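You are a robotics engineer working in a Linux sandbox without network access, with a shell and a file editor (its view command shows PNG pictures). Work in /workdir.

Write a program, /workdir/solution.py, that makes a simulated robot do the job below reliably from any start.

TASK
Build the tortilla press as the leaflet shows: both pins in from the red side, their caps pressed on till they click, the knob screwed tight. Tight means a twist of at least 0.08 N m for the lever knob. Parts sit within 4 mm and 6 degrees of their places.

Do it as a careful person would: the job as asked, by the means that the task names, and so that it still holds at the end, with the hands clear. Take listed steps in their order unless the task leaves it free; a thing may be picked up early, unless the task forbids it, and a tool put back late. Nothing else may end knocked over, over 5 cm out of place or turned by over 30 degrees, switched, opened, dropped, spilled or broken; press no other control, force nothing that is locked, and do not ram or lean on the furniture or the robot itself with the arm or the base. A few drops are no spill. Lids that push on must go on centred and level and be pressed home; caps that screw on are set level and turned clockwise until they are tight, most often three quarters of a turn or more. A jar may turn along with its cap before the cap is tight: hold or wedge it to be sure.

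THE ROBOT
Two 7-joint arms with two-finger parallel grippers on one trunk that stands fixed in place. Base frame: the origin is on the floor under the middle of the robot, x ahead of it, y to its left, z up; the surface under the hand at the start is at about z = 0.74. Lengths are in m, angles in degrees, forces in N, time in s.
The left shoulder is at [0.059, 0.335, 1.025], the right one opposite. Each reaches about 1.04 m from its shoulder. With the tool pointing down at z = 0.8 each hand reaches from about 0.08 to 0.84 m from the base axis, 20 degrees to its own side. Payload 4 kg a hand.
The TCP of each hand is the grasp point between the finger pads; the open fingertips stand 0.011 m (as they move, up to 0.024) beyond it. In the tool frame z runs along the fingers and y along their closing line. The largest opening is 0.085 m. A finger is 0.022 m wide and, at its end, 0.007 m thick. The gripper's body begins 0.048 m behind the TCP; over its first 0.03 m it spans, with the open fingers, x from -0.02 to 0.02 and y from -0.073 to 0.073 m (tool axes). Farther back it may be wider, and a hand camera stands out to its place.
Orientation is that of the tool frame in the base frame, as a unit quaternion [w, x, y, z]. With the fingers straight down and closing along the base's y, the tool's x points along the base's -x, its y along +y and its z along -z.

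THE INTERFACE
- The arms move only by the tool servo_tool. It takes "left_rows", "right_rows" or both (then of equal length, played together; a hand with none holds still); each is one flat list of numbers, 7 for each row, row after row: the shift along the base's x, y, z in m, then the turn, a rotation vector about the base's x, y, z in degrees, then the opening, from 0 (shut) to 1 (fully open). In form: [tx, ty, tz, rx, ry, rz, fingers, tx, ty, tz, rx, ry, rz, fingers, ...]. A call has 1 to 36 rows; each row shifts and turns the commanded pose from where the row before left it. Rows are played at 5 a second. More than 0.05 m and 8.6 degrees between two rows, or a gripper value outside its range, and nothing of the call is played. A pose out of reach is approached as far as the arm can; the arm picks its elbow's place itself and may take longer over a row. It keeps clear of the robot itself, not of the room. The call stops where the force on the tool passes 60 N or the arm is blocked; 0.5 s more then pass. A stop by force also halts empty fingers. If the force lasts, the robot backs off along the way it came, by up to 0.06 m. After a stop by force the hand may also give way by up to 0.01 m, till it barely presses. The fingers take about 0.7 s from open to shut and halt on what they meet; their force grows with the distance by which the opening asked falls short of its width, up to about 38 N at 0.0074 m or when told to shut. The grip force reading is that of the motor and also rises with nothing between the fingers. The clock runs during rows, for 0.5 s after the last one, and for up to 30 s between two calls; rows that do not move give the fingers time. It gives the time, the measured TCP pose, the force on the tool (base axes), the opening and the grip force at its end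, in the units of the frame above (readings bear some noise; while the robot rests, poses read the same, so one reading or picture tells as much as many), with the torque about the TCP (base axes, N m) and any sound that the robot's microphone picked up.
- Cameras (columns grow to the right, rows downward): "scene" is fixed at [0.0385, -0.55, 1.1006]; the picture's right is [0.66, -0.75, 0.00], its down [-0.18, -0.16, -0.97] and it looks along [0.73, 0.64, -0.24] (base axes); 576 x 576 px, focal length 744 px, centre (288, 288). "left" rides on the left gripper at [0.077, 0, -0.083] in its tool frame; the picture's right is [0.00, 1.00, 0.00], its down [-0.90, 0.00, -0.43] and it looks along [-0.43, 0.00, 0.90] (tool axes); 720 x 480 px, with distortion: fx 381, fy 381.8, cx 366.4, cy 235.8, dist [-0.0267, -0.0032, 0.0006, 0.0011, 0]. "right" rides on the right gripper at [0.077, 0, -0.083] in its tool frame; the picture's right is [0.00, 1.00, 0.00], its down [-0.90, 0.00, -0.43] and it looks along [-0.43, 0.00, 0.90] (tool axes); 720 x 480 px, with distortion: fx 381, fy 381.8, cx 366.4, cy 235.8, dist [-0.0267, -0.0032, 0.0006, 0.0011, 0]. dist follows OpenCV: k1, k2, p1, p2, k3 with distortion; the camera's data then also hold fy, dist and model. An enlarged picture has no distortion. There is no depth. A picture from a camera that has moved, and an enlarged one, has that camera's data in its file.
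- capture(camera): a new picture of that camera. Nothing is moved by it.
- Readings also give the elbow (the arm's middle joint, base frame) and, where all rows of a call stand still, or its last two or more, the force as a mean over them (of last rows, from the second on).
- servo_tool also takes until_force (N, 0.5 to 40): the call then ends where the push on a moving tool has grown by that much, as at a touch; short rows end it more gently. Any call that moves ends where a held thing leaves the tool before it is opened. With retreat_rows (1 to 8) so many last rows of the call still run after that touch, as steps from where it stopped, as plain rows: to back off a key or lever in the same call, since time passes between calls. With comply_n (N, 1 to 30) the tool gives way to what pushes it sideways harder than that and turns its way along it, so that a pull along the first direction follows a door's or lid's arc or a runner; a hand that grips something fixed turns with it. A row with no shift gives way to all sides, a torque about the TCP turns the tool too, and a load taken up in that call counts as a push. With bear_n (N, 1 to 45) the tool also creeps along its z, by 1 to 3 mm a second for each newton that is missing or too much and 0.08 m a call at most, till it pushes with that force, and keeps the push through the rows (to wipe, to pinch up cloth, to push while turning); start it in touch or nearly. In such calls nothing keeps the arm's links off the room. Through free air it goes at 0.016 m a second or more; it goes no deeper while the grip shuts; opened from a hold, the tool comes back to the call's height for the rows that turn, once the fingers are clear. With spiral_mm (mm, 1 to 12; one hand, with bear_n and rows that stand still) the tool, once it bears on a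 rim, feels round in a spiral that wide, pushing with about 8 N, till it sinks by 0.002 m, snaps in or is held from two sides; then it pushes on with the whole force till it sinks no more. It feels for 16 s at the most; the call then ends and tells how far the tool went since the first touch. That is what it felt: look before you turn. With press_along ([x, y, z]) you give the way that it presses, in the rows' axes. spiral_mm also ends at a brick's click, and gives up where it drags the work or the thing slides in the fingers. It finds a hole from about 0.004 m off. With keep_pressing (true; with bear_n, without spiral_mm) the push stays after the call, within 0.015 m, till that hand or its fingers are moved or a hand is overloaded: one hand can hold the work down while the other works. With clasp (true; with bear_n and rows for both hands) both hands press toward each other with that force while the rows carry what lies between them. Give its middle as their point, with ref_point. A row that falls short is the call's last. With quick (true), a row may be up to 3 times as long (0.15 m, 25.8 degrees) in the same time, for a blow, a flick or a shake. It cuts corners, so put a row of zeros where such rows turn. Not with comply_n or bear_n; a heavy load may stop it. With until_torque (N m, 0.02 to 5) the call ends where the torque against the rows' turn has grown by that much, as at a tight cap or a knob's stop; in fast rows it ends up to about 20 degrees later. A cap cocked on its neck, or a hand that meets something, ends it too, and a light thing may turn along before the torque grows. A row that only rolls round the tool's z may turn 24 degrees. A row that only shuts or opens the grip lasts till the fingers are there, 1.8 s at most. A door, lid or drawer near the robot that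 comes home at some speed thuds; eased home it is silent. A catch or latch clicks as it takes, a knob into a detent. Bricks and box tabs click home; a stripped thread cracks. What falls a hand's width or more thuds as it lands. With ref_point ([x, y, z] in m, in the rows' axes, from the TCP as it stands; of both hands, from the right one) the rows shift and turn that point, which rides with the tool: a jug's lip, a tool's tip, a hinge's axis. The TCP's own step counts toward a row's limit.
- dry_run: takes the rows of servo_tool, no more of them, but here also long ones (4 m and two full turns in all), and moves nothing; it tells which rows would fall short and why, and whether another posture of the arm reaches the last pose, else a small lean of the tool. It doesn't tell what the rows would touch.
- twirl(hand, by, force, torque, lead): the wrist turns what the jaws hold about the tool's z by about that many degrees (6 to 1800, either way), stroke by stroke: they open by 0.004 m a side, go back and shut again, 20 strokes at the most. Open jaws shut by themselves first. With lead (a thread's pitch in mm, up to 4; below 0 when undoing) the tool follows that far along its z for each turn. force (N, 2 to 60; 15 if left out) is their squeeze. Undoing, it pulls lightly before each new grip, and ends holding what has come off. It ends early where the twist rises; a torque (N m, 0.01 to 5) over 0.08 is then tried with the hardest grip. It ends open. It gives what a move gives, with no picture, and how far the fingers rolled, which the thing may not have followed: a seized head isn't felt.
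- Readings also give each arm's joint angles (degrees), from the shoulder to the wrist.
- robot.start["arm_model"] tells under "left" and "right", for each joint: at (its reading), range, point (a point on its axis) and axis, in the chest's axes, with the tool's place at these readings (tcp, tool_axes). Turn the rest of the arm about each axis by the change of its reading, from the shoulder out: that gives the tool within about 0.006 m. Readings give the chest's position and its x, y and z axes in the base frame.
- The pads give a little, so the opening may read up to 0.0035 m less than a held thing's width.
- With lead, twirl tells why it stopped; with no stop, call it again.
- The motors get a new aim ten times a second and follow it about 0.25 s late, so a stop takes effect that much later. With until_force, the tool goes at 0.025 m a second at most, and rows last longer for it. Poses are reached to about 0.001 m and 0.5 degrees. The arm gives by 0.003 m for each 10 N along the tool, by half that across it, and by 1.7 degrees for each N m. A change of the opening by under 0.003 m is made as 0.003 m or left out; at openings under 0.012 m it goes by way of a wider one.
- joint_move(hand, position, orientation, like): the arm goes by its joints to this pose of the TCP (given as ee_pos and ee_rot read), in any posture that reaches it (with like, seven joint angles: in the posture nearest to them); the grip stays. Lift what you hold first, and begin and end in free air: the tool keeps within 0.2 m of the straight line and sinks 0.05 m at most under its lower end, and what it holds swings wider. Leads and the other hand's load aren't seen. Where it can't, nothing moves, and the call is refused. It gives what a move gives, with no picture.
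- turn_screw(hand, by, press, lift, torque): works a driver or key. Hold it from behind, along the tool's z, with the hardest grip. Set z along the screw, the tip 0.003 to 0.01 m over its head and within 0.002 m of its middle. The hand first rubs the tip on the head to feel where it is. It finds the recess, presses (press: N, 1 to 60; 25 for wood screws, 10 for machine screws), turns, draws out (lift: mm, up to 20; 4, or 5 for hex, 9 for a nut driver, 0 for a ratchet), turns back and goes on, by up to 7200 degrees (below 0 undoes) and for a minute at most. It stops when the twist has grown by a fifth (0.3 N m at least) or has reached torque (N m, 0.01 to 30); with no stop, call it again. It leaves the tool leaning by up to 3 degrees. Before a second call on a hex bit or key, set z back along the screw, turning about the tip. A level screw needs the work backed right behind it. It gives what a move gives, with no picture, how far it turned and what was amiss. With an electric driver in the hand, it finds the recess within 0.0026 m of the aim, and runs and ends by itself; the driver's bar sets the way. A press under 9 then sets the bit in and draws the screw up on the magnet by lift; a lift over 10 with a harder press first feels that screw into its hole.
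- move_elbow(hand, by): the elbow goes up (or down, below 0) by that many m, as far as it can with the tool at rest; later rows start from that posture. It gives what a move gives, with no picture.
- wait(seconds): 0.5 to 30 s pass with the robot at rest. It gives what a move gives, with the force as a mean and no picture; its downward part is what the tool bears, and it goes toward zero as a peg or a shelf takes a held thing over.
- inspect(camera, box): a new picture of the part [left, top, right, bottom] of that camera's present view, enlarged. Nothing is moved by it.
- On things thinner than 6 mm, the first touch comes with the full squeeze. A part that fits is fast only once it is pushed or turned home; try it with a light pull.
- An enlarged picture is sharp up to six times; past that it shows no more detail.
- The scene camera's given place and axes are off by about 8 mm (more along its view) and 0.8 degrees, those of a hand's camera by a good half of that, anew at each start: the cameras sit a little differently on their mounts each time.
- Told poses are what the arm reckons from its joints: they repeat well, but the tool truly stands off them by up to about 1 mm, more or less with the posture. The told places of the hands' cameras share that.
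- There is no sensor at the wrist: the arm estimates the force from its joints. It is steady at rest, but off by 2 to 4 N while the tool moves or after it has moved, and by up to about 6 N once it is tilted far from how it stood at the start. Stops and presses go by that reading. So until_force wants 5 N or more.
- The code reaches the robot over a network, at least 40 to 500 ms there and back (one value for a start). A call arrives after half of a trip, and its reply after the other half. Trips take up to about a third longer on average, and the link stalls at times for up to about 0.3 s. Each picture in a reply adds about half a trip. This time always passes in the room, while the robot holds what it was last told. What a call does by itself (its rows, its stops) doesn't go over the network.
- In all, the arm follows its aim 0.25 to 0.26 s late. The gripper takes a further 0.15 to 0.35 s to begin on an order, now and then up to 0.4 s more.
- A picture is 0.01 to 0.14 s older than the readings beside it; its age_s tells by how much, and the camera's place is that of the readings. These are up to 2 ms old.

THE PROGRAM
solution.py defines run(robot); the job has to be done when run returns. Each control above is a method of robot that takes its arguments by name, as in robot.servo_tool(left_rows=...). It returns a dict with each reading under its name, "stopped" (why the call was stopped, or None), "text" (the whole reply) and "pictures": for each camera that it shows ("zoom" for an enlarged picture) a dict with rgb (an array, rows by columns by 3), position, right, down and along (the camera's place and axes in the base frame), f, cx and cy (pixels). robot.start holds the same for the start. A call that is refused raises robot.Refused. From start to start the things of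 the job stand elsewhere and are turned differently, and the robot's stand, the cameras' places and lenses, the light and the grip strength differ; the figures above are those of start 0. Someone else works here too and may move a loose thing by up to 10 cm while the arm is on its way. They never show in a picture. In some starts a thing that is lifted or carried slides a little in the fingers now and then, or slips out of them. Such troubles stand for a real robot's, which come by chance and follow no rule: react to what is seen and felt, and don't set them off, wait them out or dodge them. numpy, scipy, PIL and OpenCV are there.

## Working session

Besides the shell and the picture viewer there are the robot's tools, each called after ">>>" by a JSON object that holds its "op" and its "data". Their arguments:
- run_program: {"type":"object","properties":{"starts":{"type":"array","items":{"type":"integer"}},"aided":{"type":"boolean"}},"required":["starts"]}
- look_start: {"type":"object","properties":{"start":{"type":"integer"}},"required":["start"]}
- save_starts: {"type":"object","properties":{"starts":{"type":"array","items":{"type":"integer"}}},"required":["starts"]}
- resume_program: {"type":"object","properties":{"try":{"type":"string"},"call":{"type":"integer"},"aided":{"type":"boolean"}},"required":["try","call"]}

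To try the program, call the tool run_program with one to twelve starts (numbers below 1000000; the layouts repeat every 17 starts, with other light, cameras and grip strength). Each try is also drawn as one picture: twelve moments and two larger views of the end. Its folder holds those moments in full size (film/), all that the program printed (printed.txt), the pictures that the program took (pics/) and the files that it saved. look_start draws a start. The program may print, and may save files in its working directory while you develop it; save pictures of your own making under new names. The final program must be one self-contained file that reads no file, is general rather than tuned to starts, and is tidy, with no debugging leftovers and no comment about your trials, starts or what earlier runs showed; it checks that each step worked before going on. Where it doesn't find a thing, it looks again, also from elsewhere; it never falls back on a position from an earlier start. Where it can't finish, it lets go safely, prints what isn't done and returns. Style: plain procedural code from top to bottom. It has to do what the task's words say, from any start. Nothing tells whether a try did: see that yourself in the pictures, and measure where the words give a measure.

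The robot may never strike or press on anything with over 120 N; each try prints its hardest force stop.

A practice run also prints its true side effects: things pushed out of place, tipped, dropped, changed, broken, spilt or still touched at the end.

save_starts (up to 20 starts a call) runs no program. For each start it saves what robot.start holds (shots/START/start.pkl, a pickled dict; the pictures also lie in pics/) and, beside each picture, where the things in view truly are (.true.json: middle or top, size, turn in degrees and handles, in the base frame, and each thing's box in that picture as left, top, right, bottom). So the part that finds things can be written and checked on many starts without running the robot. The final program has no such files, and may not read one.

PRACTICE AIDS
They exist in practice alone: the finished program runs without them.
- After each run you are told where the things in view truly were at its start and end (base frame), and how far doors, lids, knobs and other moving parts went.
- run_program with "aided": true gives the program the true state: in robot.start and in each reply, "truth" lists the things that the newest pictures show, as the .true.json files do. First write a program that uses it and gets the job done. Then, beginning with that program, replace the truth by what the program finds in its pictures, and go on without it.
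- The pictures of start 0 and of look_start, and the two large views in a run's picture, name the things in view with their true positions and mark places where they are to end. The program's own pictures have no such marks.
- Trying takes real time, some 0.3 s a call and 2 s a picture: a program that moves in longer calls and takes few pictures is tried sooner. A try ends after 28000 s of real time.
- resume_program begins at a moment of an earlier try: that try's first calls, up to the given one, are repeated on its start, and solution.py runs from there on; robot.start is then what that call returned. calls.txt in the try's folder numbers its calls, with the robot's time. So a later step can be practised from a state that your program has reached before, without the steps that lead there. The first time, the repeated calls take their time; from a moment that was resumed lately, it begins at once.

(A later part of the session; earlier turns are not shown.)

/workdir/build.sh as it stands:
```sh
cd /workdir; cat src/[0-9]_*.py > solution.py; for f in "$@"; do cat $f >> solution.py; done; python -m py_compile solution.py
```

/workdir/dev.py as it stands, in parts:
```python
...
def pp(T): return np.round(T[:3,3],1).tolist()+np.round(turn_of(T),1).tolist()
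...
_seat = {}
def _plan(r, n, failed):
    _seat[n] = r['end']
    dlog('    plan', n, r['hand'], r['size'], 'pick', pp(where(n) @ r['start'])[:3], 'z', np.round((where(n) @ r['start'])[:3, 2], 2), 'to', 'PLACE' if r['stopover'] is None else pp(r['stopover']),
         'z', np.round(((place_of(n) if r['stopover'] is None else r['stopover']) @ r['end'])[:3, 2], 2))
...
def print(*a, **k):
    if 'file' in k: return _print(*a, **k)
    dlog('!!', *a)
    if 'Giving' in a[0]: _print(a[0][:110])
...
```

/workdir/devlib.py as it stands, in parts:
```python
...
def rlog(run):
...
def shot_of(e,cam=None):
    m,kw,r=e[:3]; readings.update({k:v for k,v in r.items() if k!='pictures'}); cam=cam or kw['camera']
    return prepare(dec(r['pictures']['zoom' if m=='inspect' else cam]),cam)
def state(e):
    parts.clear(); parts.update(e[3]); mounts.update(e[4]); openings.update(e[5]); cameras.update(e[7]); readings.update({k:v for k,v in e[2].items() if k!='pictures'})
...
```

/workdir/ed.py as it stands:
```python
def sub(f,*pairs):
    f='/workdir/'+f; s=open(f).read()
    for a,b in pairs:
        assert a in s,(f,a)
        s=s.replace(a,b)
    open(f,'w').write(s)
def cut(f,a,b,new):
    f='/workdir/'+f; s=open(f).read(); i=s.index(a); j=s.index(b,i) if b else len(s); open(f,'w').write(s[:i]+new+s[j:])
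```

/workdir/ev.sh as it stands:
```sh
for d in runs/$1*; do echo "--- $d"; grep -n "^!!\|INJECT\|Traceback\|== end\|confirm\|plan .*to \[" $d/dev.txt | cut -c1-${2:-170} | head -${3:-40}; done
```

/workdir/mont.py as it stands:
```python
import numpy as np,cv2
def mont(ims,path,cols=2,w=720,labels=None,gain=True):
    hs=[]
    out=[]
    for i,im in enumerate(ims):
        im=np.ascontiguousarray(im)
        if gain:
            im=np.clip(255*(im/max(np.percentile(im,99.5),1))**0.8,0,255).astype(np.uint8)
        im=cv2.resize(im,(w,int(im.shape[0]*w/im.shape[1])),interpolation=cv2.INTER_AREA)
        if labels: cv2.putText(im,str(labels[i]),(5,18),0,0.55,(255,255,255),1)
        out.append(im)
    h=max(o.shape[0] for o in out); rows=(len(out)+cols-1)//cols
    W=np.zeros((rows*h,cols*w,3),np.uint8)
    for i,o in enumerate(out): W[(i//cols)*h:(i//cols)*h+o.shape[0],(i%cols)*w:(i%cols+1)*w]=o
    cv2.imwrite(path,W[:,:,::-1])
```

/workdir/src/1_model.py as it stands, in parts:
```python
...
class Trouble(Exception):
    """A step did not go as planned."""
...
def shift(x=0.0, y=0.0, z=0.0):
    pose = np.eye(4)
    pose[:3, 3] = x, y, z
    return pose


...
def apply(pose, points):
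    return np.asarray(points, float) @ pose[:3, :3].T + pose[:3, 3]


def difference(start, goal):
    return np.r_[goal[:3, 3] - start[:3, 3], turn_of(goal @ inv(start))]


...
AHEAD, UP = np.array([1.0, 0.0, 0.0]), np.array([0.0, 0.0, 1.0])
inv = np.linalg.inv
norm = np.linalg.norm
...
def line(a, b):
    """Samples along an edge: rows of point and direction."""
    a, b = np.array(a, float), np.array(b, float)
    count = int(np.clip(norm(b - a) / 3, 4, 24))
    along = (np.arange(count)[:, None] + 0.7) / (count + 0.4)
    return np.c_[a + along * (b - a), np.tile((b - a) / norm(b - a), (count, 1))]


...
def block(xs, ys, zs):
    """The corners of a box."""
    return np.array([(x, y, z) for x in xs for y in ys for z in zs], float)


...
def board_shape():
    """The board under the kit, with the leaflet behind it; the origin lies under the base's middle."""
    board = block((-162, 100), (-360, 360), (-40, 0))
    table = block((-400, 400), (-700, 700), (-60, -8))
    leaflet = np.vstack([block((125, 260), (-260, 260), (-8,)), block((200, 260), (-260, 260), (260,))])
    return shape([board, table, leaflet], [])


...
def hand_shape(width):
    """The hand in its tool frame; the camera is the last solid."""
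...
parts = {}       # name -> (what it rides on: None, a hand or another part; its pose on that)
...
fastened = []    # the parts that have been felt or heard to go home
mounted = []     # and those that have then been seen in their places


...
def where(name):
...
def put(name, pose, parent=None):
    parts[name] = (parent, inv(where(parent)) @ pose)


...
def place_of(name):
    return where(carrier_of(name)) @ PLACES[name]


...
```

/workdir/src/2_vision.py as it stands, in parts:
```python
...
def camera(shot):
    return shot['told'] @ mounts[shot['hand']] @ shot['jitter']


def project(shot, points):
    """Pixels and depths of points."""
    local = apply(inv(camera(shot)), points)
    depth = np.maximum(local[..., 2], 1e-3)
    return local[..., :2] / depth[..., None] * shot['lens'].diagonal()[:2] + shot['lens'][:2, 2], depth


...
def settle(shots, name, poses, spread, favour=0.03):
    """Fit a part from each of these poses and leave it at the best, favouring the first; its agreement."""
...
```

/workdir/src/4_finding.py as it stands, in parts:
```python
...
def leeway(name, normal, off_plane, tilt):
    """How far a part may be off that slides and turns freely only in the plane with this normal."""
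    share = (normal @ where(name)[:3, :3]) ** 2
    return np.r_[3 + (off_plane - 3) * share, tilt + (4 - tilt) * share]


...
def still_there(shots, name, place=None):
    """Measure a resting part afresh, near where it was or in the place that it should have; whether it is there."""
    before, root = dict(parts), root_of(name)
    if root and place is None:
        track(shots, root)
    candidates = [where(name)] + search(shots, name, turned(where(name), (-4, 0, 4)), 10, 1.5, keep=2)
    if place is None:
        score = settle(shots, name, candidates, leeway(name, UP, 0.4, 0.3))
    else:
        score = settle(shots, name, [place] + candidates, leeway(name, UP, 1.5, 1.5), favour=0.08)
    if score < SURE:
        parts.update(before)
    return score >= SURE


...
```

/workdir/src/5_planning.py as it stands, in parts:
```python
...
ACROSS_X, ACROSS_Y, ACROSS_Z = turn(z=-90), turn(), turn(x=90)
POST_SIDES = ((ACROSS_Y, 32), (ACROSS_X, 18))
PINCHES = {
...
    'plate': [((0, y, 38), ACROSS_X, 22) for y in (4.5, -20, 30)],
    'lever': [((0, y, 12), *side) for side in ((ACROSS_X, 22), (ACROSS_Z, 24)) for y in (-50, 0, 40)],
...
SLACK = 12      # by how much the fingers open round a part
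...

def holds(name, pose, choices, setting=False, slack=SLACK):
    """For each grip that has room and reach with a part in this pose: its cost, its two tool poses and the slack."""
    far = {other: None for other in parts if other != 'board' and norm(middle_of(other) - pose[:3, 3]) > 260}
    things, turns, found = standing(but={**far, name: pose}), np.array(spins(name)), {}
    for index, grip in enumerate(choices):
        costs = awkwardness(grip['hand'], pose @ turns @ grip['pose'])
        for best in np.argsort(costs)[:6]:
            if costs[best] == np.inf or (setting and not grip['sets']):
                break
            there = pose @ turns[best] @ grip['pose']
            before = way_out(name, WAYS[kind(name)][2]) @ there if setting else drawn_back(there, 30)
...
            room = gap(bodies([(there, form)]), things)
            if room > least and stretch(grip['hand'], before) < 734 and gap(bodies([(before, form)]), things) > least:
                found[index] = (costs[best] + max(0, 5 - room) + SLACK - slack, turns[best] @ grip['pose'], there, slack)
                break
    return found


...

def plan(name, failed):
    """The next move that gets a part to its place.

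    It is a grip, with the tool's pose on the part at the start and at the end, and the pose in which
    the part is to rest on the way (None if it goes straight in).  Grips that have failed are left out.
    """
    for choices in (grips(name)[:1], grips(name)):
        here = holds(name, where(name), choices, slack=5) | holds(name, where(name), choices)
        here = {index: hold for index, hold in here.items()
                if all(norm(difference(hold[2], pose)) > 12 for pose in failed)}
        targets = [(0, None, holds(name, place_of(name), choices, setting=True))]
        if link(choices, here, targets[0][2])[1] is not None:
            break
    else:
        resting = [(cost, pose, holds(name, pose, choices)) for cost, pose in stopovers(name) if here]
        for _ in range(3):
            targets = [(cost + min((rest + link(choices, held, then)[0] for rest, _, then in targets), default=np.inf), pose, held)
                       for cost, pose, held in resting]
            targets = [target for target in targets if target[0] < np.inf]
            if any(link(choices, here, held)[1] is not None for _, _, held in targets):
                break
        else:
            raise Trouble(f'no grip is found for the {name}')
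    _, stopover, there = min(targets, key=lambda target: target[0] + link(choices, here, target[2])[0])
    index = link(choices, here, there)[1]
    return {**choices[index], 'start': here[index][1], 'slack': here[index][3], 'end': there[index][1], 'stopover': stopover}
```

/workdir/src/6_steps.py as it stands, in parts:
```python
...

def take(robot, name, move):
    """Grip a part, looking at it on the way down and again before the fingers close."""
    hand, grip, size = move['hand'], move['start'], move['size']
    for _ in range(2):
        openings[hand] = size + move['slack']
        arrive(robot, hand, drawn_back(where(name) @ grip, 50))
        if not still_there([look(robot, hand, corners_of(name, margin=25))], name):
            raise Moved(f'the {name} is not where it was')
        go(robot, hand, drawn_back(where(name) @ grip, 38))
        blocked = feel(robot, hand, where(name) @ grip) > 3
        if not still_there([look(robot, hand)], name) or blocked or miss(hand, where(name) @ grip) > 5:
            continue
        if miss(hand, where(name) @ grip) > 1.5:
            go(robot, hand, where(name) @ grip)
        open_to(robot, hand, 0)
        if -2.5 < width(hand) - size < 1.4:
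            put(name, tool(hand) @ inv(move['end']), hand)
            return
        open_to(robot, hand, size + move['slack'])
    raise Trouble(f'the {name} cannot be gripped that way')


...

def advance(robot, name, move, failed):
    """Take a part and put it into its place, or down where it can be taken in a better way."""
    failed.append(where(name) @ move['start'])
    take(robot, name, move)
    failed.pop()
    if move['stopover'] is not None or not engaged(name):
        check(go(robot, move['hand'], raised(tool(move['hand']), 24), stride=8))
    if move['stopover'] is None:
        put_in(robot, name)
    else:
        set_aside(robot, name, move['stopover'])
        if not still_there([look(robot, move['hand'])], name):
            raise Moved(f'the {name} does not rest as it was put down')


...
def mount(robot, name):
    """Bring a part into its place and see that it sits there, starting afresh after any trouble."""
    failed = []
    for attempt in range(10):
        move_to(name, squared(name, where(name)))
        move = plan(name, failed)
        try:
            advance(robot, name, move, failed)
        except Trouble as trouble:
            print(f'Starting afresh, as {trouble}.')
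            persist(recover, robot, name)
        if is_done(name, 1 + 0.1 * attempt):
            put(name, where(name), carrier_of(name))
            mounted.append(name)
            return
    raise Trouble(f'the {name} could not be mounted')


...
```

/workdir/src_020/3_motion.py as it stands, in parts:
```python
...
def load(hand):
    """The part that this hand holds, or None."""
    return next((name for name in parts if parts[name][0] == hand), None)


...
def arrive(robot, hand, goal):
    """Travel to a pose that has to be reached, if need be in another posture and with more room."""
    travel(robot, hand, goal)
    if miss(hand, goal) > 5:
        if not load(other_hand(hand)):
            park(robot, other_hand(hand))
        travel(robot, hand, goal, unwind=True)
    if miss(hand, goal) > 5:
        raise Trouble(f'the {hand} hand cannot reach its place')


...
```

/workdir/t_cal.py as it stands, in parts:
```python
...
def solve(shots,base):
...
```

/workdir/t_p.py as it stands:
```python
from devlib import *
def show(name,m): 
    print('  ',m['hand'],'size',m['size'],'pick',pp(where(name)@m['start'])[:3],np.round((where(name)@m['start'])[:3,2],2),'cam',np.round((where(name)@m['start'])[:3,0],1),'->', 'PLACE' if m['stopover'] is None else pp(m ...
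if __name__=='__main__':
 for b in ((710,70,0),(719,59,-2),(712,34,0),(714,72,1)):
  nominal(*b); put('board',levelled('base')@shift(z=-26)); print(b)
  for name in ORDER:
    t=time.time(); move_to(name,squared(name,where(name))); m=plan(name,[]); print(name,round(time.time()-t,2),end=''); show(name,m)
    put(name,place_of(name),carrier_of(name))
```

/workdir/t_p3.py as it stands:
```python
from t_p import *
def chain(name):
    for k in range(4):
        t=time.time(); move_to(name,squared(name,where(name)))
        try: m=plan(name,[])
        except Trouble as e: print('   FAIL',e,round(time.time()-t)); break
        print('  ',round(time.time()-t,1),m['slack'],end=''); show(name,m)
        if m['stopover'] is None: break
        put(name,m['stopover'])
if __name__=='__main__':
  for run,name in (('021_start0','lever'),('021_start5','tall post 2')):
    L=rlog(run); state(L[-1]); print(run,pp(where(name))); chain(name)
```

```bash
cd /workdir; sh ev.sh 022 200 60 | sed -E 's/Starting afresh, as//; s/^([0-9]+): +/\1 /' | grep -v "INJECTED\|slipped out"
```

```text
--- runs/022_start10
114 confirm short post 1 True at [763.0, 16.5, 791.2, 13.4, 120.9, 121.0] zaxis [ 0.21  0.98 -0.  ]
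116 plan short post 1 left 63 pick [764.7, 32.0, 797.7] z [ 0.25 -0.05 -0.97] to [688.6, 37.4, 790.1, 0.0, 127.3, 127.3] z [ 0.26  0.   -0.97]
251 confirm short post 2 True at [710.9, -24.2, 791.1, 14.2, 120.5, 120.6] zaxis [0.23 0.97 0.  ]
360 confirm tall post 1 True at [753.6, -122.0, 780.2, 1.2, -111.7, -139.0] zaxis [-0.03  0.98  0.22]
484 confirm tall post 2 False at [630.4, 159.1, 787.9, 89.0, -14.0, 12.6] zaxis [-0.02 -1.    0.  ]
530 confirm tall post 2 False at [780.2, -230.2, 771.4, 0.1, -0.1, -0.6] zaxis [-0. -0.  1.]
560 confirm tall post 2 True at [633.6, -83.0, 788.5, -31.5, -112.4, -57.3] zaxis [-0.49  0.81 -0.32]
562 plan tall post 2 left 32 pick [614.1, -70.7, 802.2] z [ 0.65 -0.22 -0.72] to [709.8, 31.7, 783.1, -100.8, 41.8, 100.8] z [ 0.18 -0.18 -0.97]
691 confirm plate True at [730.1, 291.5, 748.2, 0.1, 0.4, -0.1] zaxis [ 0.01 -0.    1.  ]
804 confirm lever True at [622.1, 256.1, 748.1, -0.1, 0.2, -3.2] zaxis [0. 0. 1.]
857:== end 554 cpu 217
--- runs/022_start11
120 confirm short post 1 False at [826.8, -85.0, 780.5, 84.7, -16.9, 5.0] zaxis [-0.14 -0.99  0.06]
238 confirm short post 1 True at [804.2, -85.8, 762.0, -40.1, 97.3, 56.0] zaxis [ 0.48  0.86 -0.16]
240:!! FAILED short post 1 no grip is found for the short post 1
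303 confirm short post 2 True at [715.6, 55.0, 790.8, 12.8, -120.6, -120.4] zaxis [-0.22  0.98 -0.  ]
411 confirm tall post 1 True at [737.3, -129.6, 785.7, -94.1, 81.1, 71.1] zaxis [-0.25  0.9  -0.36]
413 plan tall post 1 left 32 pick [729.4, -90.7, 794.3] z [ 0.04 -0.59 -0.8 ] to [707.3, 50.1, 782.9, -100.8, 41.8, 100.8] z [ 0.18 -0.18 -0.97]
544 confirm tall post 2 True at [668.8, -81.6, 758.2, -5.7, 89.8, 5.8] zaxis [0.99 0.13 0.  ]
546:!! FAILED tall post 2 no grip is found for the tall post 2
615 confirm plate True at [714.5, 221.9, 794.2, -35.3, 2.2, 0.8] zaxis [0.03 0.58 0.82]
730 confirm lever True at [613.5, 207.4, 747.4, 0.0, 0.1, -5.6] zaxis [ 0. -0.  1.]
808:== end 512 cpu 250
--- runs/022_start4
114 confirm short post 1 True at [774.1, -17.2, 791.9, 23.0, -114.5, -114.3] zaxis [-0.39  0.92 -0.  ]
226 confirm short post 2 True at [713.4, 26.3, 790.8, 3.8, -125.2, -125.0] zaxis [-0.07  1.   -0.  ]
253:!!  the left hand cannot reach its place.
305 confirm short post 2 True at [699.3, 81.2, 791.6, 85.2, -34.4, -34.9] zaxis [-0.7  -0.71 -0.  ]
329:!!  the short post 2 cannot be gripped that way.
374 confirm short post 2 True at [699.5, 81.0, 791.8, 85.2, -34.5, -34.9] zaxis [-0.7  -0.71  0.  ]
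484 confirm tall post 1 True at [749.5, -104.3, 780.6, 3.9, 112.3, 139.7] zaxis [0.04 0.98 0.21]
505:!!  the tall post 1 cannot be gripped that way.
546 confirm tall post 1 True at [749.3, -104.2, 780.5, 3.9, 112.2, 139.8] zaxis [0.04 0.98 0.22]
569:!!  the left hand cannot reach its place.
620 confirm tall post 1 True at [688.3, 71.3, 791.6, -0.1, 0.1, -43.9] zaxis [0. 0. 1.]
723 confirm tall post 2 True at [672.1, -57.1, 784.4, -121.3, 12.0, 121.5] zaxis [-0.98  0.19  0.  ]
830 confirm plate True at [725.3, 313.6, 748.2, 0.1, 0.6, 0.6] zaxis [ 0.01 -0.    1.  ]
943 confirm lever True at [620.7, 269.9, 747.0, -0.0, 0.2, -3.5] zaxis [0. 0. 1.]
993:== end 679 cpu 94
--- runs/022_start8
120 confirm short post 1 True at [733.2, 23.7, 784.4, -76.9, 64.0, 77.0] zaxis [-0.18  0.98  0.  ]
141:!!  the short post 1 cannot be gripped that way.
189 confirm short post 1 True at [733.1, 23.6, 784.4, -76.9, 64.0, 77.1] zaxis [-0.18  0.98  0.  ]
318 confirm short post 2 True at [691.5, -122.5, 769.7, 51.0, -91.0, -78.3] zaxis [-0.92  0.39 -0.06]
429 confirm tall post 1 True at [738.0, -46.3, 791.6, 8.6, 123.8, 123.7] zaxis [ 0.13  0.99 -0.  ]
453:!!  the left hand cannot reach its place.
511 confirm tall post 1 True at [714.9, 45.6, 791.6, 69.5, -69.1, -69.3] zaxis [-1. -0. -0.]
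618 confirm tall post 2 True at [689.1, -51.9, 775.5, -0.0, 0.2, -0.4] zaxis [0. 0. 1.]
682 confirm plate True at [725.3, 289.2, 747.8, 0.2, 0.7, 0.5] zaxis [ 0.01 -0.    1.  ]
796 confirm lever True at [619.6, 246.0, 747.1, 0.0, 0.1, -4.5] zaxis [ 0. -0.  1.]
850:== end 571 cpu 95
```

```bash
cd /workdir && sed -n '227,256p;306,331p;485,507p;547,575p' runs/022_start4/dev.txt | grep -v "capture\|inspect" | sed -E 's/ F\[[^]]*\]//' | cut -c1-210; grep -n "thud" runs/022_start4/dev.txt | cut -c1-200
```

```text
    is_done short post 2 False
    plan short post 2 left 18 pick [710.6, 70.7, 810.7] z [ 0.03 -0.5  -0.87] to PLACE z [ 0.   -0.87 -0.5 ]
  [147] 315s l [420.3, 499.7, 1000.1] w29.6
  [148] 324s l [710.8, 70.3, 999.9] w29.6 q[24, 58, 53, 40, -72, 96, -90]
  [149] 325s l [710.8, 71.5, 859.6] w29.6
    settle short post 2 0.85 at [711.8, 30.4, 790.8, 3.7, -125.3, -125.1]
  [151] 327s l [709.4, 75.3, 850.1] w29.6
  [152] 329s l [708.9, 75.2, 810.0] w29.6
    feel left 0.7
    settle short post 2 0.88 at [710.8, 32.9, 790.6, 2.5, -125.9, -125.6]
  [154] 330s l [708.8, 77.7, 810.6] w29.6
  [155] 331s l [708.8, 77.7, 810.5] w18.0
  [156] 333s l [708.9, 77.8, 834.5] w18.0
  [157] 334s l [708.6, 77.6, 944.0] w18.0
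  REFUSED joint_move it found no way there; nothing moved
  [158] 337s l [699.0, 132.2, 944.2] w18.0 q[6, 73, 48, 20, -88, 113, -176] left hand out of reach, approached as far as the arm can: row 12 (row 12: joint 7 at its end (1 is at the shoulder); short by 0.003 m 
  [159] 338s l [697.2, 133.9, 941.4] w18.0 q[6, 72, 48, 23, -88, 112, -175] left hand out of reach, approached as far as the arm can: row 1 (row 1: joint 7 at its end (1 is at the shoulder); short by 0.006 m an
  [160] 340s r [598.1, -94.8, 1000.2] w85.2
  [161] 345s r [420.3, -499.9, 1000.0] w85.2 q[-55, 1, -16, 123, -32, 36, 63]
  [162] 346s r [420.3, -499.8, 999.7] w85.2
  [163] 347s l [697.2, 133.7, 941.4] w18.0
  REFUSED joint_move it found no way there; nothing moved
  [164] 348s l [696.5, 134.2, 941.4] w18.0 q[6, 72, 48, 24, -88, 112, -176] left hand out of reach, approached as far as the arm can: row 1 (row 1: joint 7 at its end (1 is at the shoulder); short by 0.004 m an
  [165] 349s l [694.7, 135.4, 939.3] w18.0 q[7, 71, 48, 27, -87, 112, -175] left hand out of reach, approached as far as the arm can: row 1 (row 1: joint 7 at its end (1 is at the shoulder); short by 0.007 m an
!! Starting afresh, as the left hand cannot reach its place.
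  [166] 351s l [683.9, 104.5, 938.8] w18.0 q[37, 65, 82, 63, -89, 100, -175] left hand out of reach, approached as far as the arm can: row 7 (row 7: joint 7 at its end (1 is at the shoulder); short by 0.008 m a
  [167] 352s l [683.9, 104.5, 939.2] w18.0
  [168] 366s l [666.0, 49.0, 938.7] w18.0 q[23, 57, -41, 53, 63, 86, 76]
    is_done short post 2 False
    plan short post 2 left 18 pick [664.9, 45.9, 807.9] z [ 0.49  0.51 -0.71] to PLACE z [ 0.   -0.71 -0.71]
  [208] 446s r [574.5, -66.3, 999.8] w85.2
  [209] 451s r [420.0, -500.2, 1000.7] w85.2 q[-51, 1, -11, 123, -32, 36, 63]
  [210] 452s r [420.1, -499.9, 999.5] w85.2
  [211] 454s l [420.0, 499.5, 999.3] w30.4
  [212] 459s l [665.1, 45.9, 999.2] w30.4 q[37, 53, -18, 51, 59, 87, 76]
  [213] 461s l [664.7, 45.3, 857.9] w30.4
    settle short post 2 0.67 at [697.7, 78.5, 791.5, 84.8, -35.9, -36.2]
  [215] 462s l [662.9, 43.7, 846.7] w30.4
  [216] 464s l [662.8, 44.0, 807.8] w30.4
    feel left 0.6
    settle short post 2 0.57 at [696.7, 80.2, 791.9, 85.2, -34.2, -34.6]
  [218] 467s l [662.6, 43.4, 857.9] w30.4
    settle short post 2 0.67 at [692.9, 76.7, 791.5, 85.4, -33.8, -34.1]
  [220] 468s l [659.0, 40.6, 845.7] w30.4
  [221] 470s l [659.0, 40.8, 807.3] w30.4
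    feel left 0.4
    settle short post 2 0.53 at [694.4, 77.9, 791.4, 85.4, -33.9, -34.2]
!! Starting afresh, as the short post 2 cannot be gripped that way.
  [223] 472s l [658.8, 40.5, 837.0] w30.4
  [224] 473s r [419.7, -499.9, 1029.3] w85.2
    is_done tall post 1 False
    plan tall post 1 left 18 pick [752.9, -30.5, 806.1] z [-0.04 -0.74 -0.67] to PLACE z [ 0.   -0.5  -0.87]
  [330] 690s l [635.0, 62.7, 928.5] w30.4
  [331] 698s l [754.3, -30.9, 928.0] w30.4 q[14, 74, 24, 17, -70, 88, -94]
  [332] 700s l [753.5, -30.2, 855.8] w30.4
    settle tall post 1 0.88 at [747.8, -95.0, 779.3, 4.0, 112.5, 139.4]
  [334] 701s l [752.5, -21.0, 842.5] w30.4
  [335] 703s l [752.2, -20.8, 804.5] w30.4
    feel left 0.9
    settle tall post 1 0.85 at [745.3, -89.8, 779.2, 6.6, 110.8, 137.4]
  [337] 706s l [753.5, -16.0, 854.2] w30.4
    settle tall post 1 0.91 at [748.2, -96.6, 778.6, 3.8, 112.4, 139.2]
  [339] 708s l [753.2, -21.2, 841.4] w30.4
  [340] 711s l [751.5, -22.7, 804.5] w30.4
    feel left 0.8
    settle tall post 1 0.91 at [753.8, -101.9, 777.4, 0.9, -111.8, -138.0]
!! Starting afresh, as the tall post 1 cannot be gripped that way.
  [342] 712s l [751.6, -22.4, 834.7] w30.4
  [343] 713s r [419.1, -499.9, 1029.6] w84.8
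    is_done tall post 1 False
    plan tall post 1 left 18 pick [752.4, -34.9, 802.0] z [-0.05 -0.74 -0.67] to PLACE z [ 0.   -0.5  -0.87]
  [376] 798s l [634.3, 62.3, 929.9] w30.0
  [377] 805s l [754.2, -35.0, 929.5] w30.0 q[6, 80, -71, 12, 23, 83, 74]
  [378] 806s l [753.7, -34.1, 851.8] w30.0
    settle tall post 1 0.82 at [748.6, -104.3, 780.5, 3.5, 112.3, 139.9]
  [380] 807s l [752.2, -34.8, 840.3] w30.0
  [381] 810s l [751.7, -34.6, 801.1] w30.0
    feel left 1.0
    settle tall post 1 0.95 at [747.8, -104.6, 780.3, 3.8, 112.1, 139.8]
  [383] 811s l [751.6, -35.0, 801.6] w18.0
  [384] 813s l [750.9, -34.6, 824.9] w18.0
  [385] 815s l [750.6, -34.8, 931.5] w18.0
  REFUSED joint_move it found no way there; nothing moved
  [386] 816s l [746.4, -33.1, 930.9] w18.0 q[11, 82, -74, 2, 27, 91, 95] left hand out of reach, approached as far as the arm can: row 3 (row 3: joint 4 at its end (1 is at the shoulder); short by 0.002 m and 4
  [387] 818s l [743.8, -31.7, 928.5] w18.0 q[11, 82, -73, 2, 27, 92, 103] left hand out of reach, approached as far as the arm can: row 2 (row 2: joint 4 at its end (1 is at the shoulder); short by 0.003 m and 
  [388] 819s l [743.7, -31.9, 928.5] w18.0
  REFUSED joint_move it found no way there; nothing moved
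  [389] 820s l [741.7, -32.3, 927.6] w18.0 q[11, 82, -73, 1, 27, 92, 107] left hand out of reach, approached as far as the arm can: row 1 (row 1: joint 4 at its end (1 is at the shoulder); short by 0.001 m and 
  [390] 821s l [739.4, -31.0, 925.2] w18.0 q[11, 82, -74, 3, 28, 92, 114] left hand out of reach, approached as far as the arm can: row 2 (row 2: joint 4 at its end (1 is at the shoulder); short by 0.003 m and 
!! Starting afresh, as the left hand cannot reach its place.
  [391] 825s l [682.4, 65.7, 892.2] w18.0 q[22, 60, -38, 55, 63, 81, 76]
    settle tall post 1 0.94 inhand [-0.2, 1.5, -2.3, -0.1, -0.2, -0.0]
  [393] 827s l [683.7, 66.7, 880.8] w18.0
  [394] 828s l [683.3, 66.7, 863.6] w18.0
    feel left 0.3
681:  [465] 971s r [686.3, -28.2, 882.8] F[-2.7, -0.7, -2.3] w0.0 heard: thud
```

View /workdir/runs/022_start4/film.png

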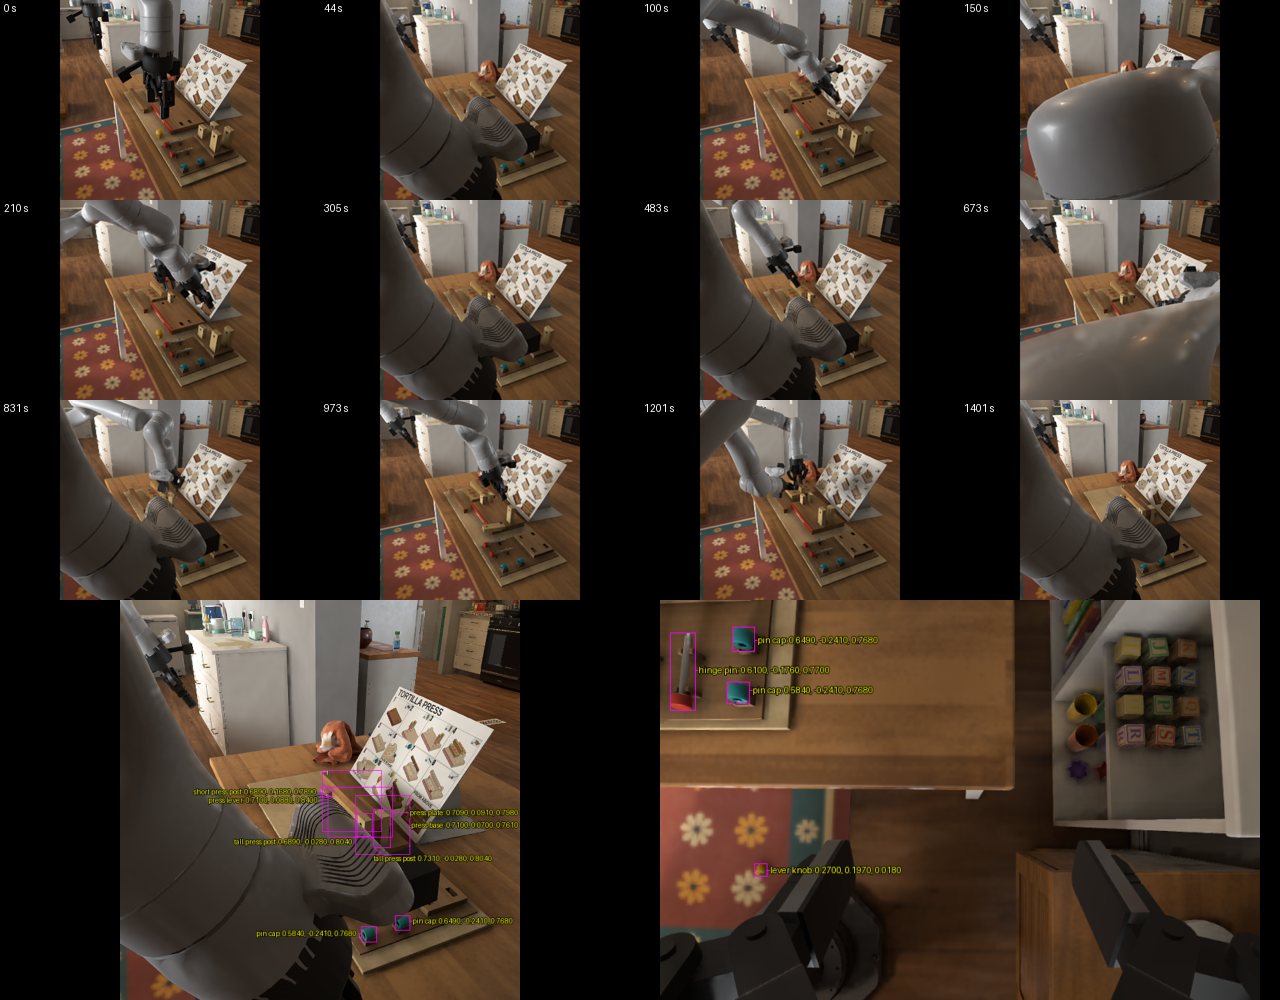

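```bash
cd /workdir && python - <<'E'
import json,glob,numpy as np
for s in range(17):
    T={}
    for f in glob.glob(f'shots/{s}/pics/*.true.json'):
        d=json.load(open(f)); d=d if isinstance(d,list) else d.get('things',d)
        for t in d: T[t.get('name')]=t
    L=T.get('press leaflet'); B=T.get('press base')
    if s==0: print(L, list(T))
    if L and B: print(s,np.round((np.array(L['middle'])-B['middle'])*1000),L.get('size'),L.get('turn'),B.get('turn'))
E
```

```text
None ['press base', 'short press post', 'tall press post', 'press plate', 'press lever', 'hinge pin', 'pin cap', 'lever knob', 'parts holder', 'press kit board']
```

```bash
cd /workdir && grep -oh "press leaflet middle[^;]*" -r runs/*/*.txt 2>/dev/null | sort | uniq -c | head -20; cat > t_l.py <<'E'
from devlib import *
import os
ims=[];lab=[]
for run in ('020_start1','020_start3','020_start4','020_start7','020_start9','020_start16','021_start0','021_start5','021_start6','022_start8','022_start10','022_start11'):
    L=rlog(run); caps=[e for e in L if e[0]=='capture']; e=caps[1]
    k=[x for x in L if 'knob' in x[3]][3]; state(k); s=shot_of(e); B=where('board')
    # top view, rectified at table height
    xs,ys=np.meshgrid(np.arange(300,0,-1),np.arange(330,-400,-1),indexing='ij')
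    P=apply(B,np.stack([xs,ys,np.full_like(xs,-8)],-1).reshape(-1,3)); out=0
    for j,e in enumerate(caps[:2]):
        state(k); s=shot_of(e); u=project(s,P)[0].reshape(*xs.shape,2).astype(np.float32)
        im=cv2.remap(s['rgb'],u,None,cv2.INTER_LINEAR); out=im if j==0 else np.where((ys<-30)[...,None]&(im.sum(-1,keepdims=True)>0),im,out)
    out=np.ascontiguousarray(out); cv2.line(out,(0,175),(730,175),(255,0,0),1); cv2.line(out,(0,150),(730,150),(0,255,0),1)
    ims.append(out); lab.append(run)
mont(ims,'pics/m0.png',cols=3,w=480,labels=lab)
E
python t_l.py
```

```text
(no output)
```

View /workdir/pics/m0.png

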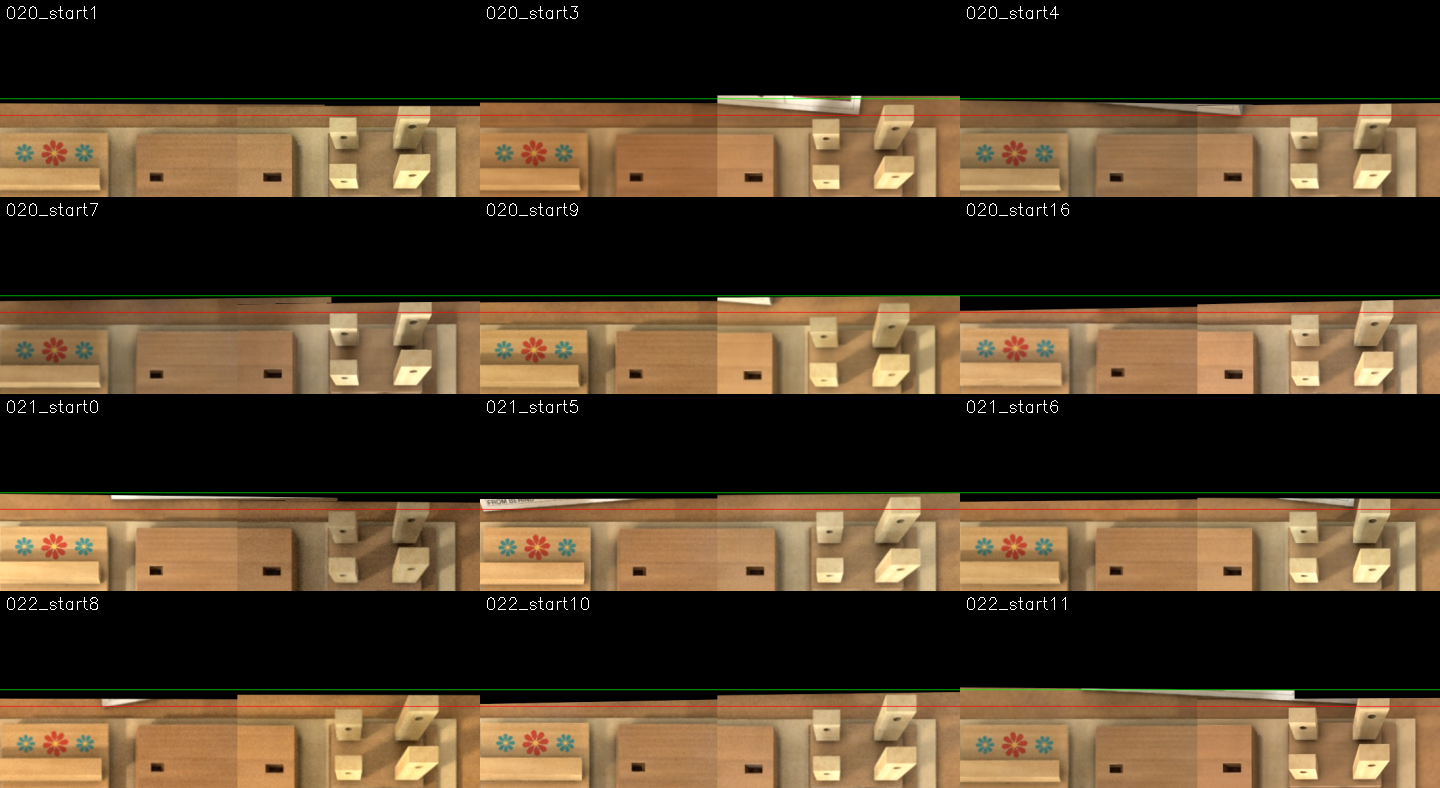

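```bash
cd /workdir && cat > t_l.py <<'E'
from devlib import *
L=rlog('021_start6'); by={e[6]:e for e in L}
def tri(obs):
    A=np.zeros((3,3));b=np.zeros(3)
    for n,u in obs:
        state(by[n]); s=shot_of(by[n]); C=camera(s); d=C[:3,:3]@inv(s['lens'])@np.r_[u,1]; d/=norm(d); P=np.eye(3)-np.outer(d,d); A+=P;b+=P@C[:3,3]
    return np.linalg.solve(A,b)
a=tri([(262,(307,71)),(270,(317,135)),(266,(221,217))]); b=tri([(270,(333,42)),(266,(152,113))]); print(a.round(),b.round(),(b-a)[0]/(b-a)[2])
E
python t_l.py; cat > e1.py <<'E'
from ed import *
sub('src/1_model.py',("block((200, 260), (-260, 260), (260,))","block((250, 260), (-260, 260), (260,))"))
sub('src/5_planning.py',
("""    'short post': [((0, 0, z), *side) for side in POST_SIDES for z in (33, 22, 9)] + [((0, 0, 15.5), ACROSS_Z, 63)],
    'tall post': [((0, 0, z), *side) for side in POST_SIDES for z in (62, 48, 28, 9)],""",
"""    'short post': [((0, 0, z), *side) for side in POST_SIDES for z in (33, 22, 9)]
                  + [((0, 0, -15), ACROSS_Y, 18), ((0, 0, 15.5), ACROSS_Z, 63)],
    'tall post': [((0, 0, z), *side) for side in POST_SIDES for z in (62, 48, 28, 9)] + [((0, 0, -15), ACROSS_Y, 24)],"""),
("""            there = pose @ turns[best] @ grip['pose']
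""","""            there = pose @ turns[best] @ grip['pose']
            if any(hand == grip['hand'] and norm(difference(there, bad) / (110, 110, 110, 9, 9, 9)) < 1 for hand, bad in barred):
                continue
"""),
("def plan(name, failed):","def plan(name):"),
("(None if it goes straight in).  Grips that have failed are left out.","(None if it goes straight in)."),
("""        here = {index: hold for index, hold in here.items()
                if all(norm(difference(hold[2], pose)) > 12 for pose in failed)}
""",""),
)
sub('src/1_model.py',("mounted = []     # and those that have then been seen in their places","mounted = []     # and those that have then been seen in their places\nbarred = []      # hands with tool poses that have not served for the part in question"))
sub('src/3_motion.py',("        raise Trouble(f'the {hand} hand cannot reach its place')","        barred.append((hand, goal))\n        raise Trouble(f'the {hand} hand cannot reach its place')"))
sub('src/4_finding.py',("score = settle(shots, name, candidates, leeway(name, UP, 0.4, 0.3))","score = settle(shots, name, candidates, leeway(name, UP, 0.8, 0.3), favour=0.08)"))
sub('src/6_steps.py',
("    raise Trouble(f'the {name} cannot be gripped that way')","    barred.append((hand, where(name) @ grip))\n    raise Trouble(f'the {name} cannot be gripped that way')"),
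("def advance(robot, name, move, failed):","def advance(robot, name, move):"),
("""    failed.append(where(name) @ move['start'])
    take(robot, name, move)
    failed.pop()
""","    take(robot, name, move)\n"),
("    failed = []\n","    barred.clear()\n"),
("plan(name, failed)","plan(name)"),("advance(robot, name, move, failed)","advance(robot, name, move)"),
)
sub('dev.py',("def _plan(r, n, failed):","def _plan(r, n):"))
E
python e1.py; sed -i 's/plan(name,\[\])/plan(name)/' t_p*.py; cat > t_p4.py <<'E'
from t_p3 import *
L=rlog('022_start11'); state(L[-1])
for name in ('tall post 2','short post 1'):
    print(name,pp(where(name))); before=dict(parts)
    for n in ('plate','lever'): put(n,shift(725,330,748) if n=='plate' else shift(590,282,748))
    chain(name); parts.update(before)
E
python t_p4.py
```

```text
[885. 219. 742.] [925. 200. 817.] 0.5367107876629151
tall post 2 [668.8, -81.6, 758.2, -5.7, 89.8, 5.8]
   12.7 12   right size 24 pick [653.9, -83.5, 781.2] [ 0.  0. -1.] cam [1.  0.1 0. ] -> [685.9, 39.2, 782.9, -69.3, 69.3, 69.3] [ 0. -0. -1.] [0. 1. 0.]
   0.7 12   left size 32 pick [685.9, 112.7, 802.8] [-0.   -0.5  -0.87] cam [-0.  -0.9  0.5] -> PLACE [ 0.87 -0.   -0.5 ] [-0.5  0.  -0.9]
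short post 1 [804.2, -85.8, 762.0, -40.1, 97.3, 56.0]
   FAIL no grip is found for the short post 1 0
```

```bash
cd /workdir && cat > e1.py <<'E'
from ed import *
sub('src/5_planning.py',
("def holds(name, pose, choices, setting=False, slack=SLACK):","def holds(name, pose, choices, slack=SLACK, least=0.5, setting=False):"),
("form, least = hand_shape(grip['size'] + slack), -1 if setting else slack / 15","form = hand_shape(grip['size'] + slack)"),
("holds(name, place_of(name), choices, setting=True)","holds(name, place_of(name), choices, least=-1, setting=True)"),
("        resting = [(cost, pose,","        here = here or holds(name, where(name), choices, slack=5, least=-4)\n        resting = [(cost, pose,"),
)
E
python e1.py; python t_p4.py; python t_p.py | head -12 | cut -c1-150; sh build.sh dev.py
```

```text
tall post 2 [668.8, -81.6, 758.2, -5.7, 89.8, 5.8]
   11.9 12   right size 24 pick [653.9, -83.5, 781.2] [ 0.  0. -1.] cam [1.  0.1 0. ] -> [685.9, 39.2, 782.9, -69.3, 69.3, 69.3] [ 0. -0. -1.] [0. 1. 0.]
   0.8 12   left size 32 pick [685.9, 112.7, 802.8] [-0.   -0.5  -0.87] cam [-0.  -0.9  0.5] -> PLACE [ 0.87 -0.   -0.5 ] [-0.5  0.  -0.9]
short post 1 [804.2, -85.8, 762.0, -40.1, 97.3, 56.0]
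   12.1 5   right size 32 pick [812.2, -80.8, 776.5] [ 0.11  0.61 -0.78] cam [0.6 0.6 0.6] -> [674.9, 58.3, 782.9, -35.2, 84.9, 35.2] [ 0.5   0.5  -0.71] [0.5 0.5 0.7]
   11.6 12   left size 32 pick [698.3, 81.6, 800.9] [ 0.  0. -1.] cam [-0.7 -0.7  0. ] -> [685.9, 53.7, 782.9, -69.3, 69.3, 69.3] [ 0.  0. -1.] [-0. -1.  0.]
   0.6 12   left size 32 pick [685.9, 98.2, 802.8] [ 0.   -0.5  -0.87] cam [ 0.   0.9 -0.5] -> PLACE [ 0.87 -0.   -0.5 ] [ 0.5 -0.   0.9]
(710, 70, 0)
short post 1 0.05   right size 32 pick [772.6, -130.0, 812.5] [ 0.62 -0.   -0.79] cam [0.8 0.  0.6] -> PLACE [ 0.62 -0.   -0.79] [0.8 0.  0.6]
short post 2 0.05   right size 32 pick [717.6, -130.0, 812.5] [ 0.62 -0.   -0.79] cam [0.8 0.  0.6] -> PLACE [ 0.62 -0.   -0.79] [0.8 0.  0.6]
tall post 1 0.05   right size 32 pick [774.9, -210.0, 842.9] [ 0.42 -0.   -0.91] cam [0.9 0.  0.4] -> PLACE [ 0.42 -0.   -0.91] [0.9 0.  0.4]
tall post 2 0.05   right size 32 pick [719.9, -210.0, 842.9] [ 0.42 -0.   -0.91] cam [0.9 0.  0.4] -> PLACE [ 0.42 -0.   -0.91] [0.9 0.  0.4]
plate 0.02   left size 22 pick [725.0, 317.0, 797.7] [-0.   -0.21 -0.98] cam [ 0.  -1.   0.2] -> PLACE [-0.   -0.21 -0.98] [ 0.  -1.   0.2]
pin 1 0.03   right size 20 pick [558.3, -121.0, 787.2] [ 0.42 -0.   -0.91] cam [0.9 0.  0.4] -> PLACE [ 0.42 -0.   -0.91] [0.9 0.  0.4]
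cap 1 0.03   right size 20 pick [585.9, -241.0, 788.7] [ 0.34 -0.   -0.94] cam [0.9 0.  0.3] -> PLACE [ 0.34  0.38 -0.86] [ 0.9 -0.1  0.3]
lever 0.04   left size 22 pick [590.0, 240.2, 778.1] [-0.   -0.42 -0.91] cam [ 0.  -0.9  0.4] -> PLACE [-0.   -0.42 -0.91] [ 0.  -0.9  0.4]
pin 2 0.03   right size 20 pick [558.3, -176.0, 787.2] [ 0.42 -0.   -0.91] cam [0.9 0.  0.4] -> PLACE [ 0.42 -0.   -0.91] [0.9 0.  0.4]
cap 2 0.03   right size 20 pick [651.2, -241.0, 788.7] [ 0.34 -0.   -0.94] cam [0.9 0.  0.3] -> PLACE [ 0.34 -0.   -0.94] [0.9 0.  0.3]
knob 0.02   left size 31 pick [580.0, -45.0, 779.0] [-0. -0. -1.] cam [ 0.7 -0.7  0. ] -> PLACE [-0. -0. -1.] [ 0.7 -0.7  0. ]
```

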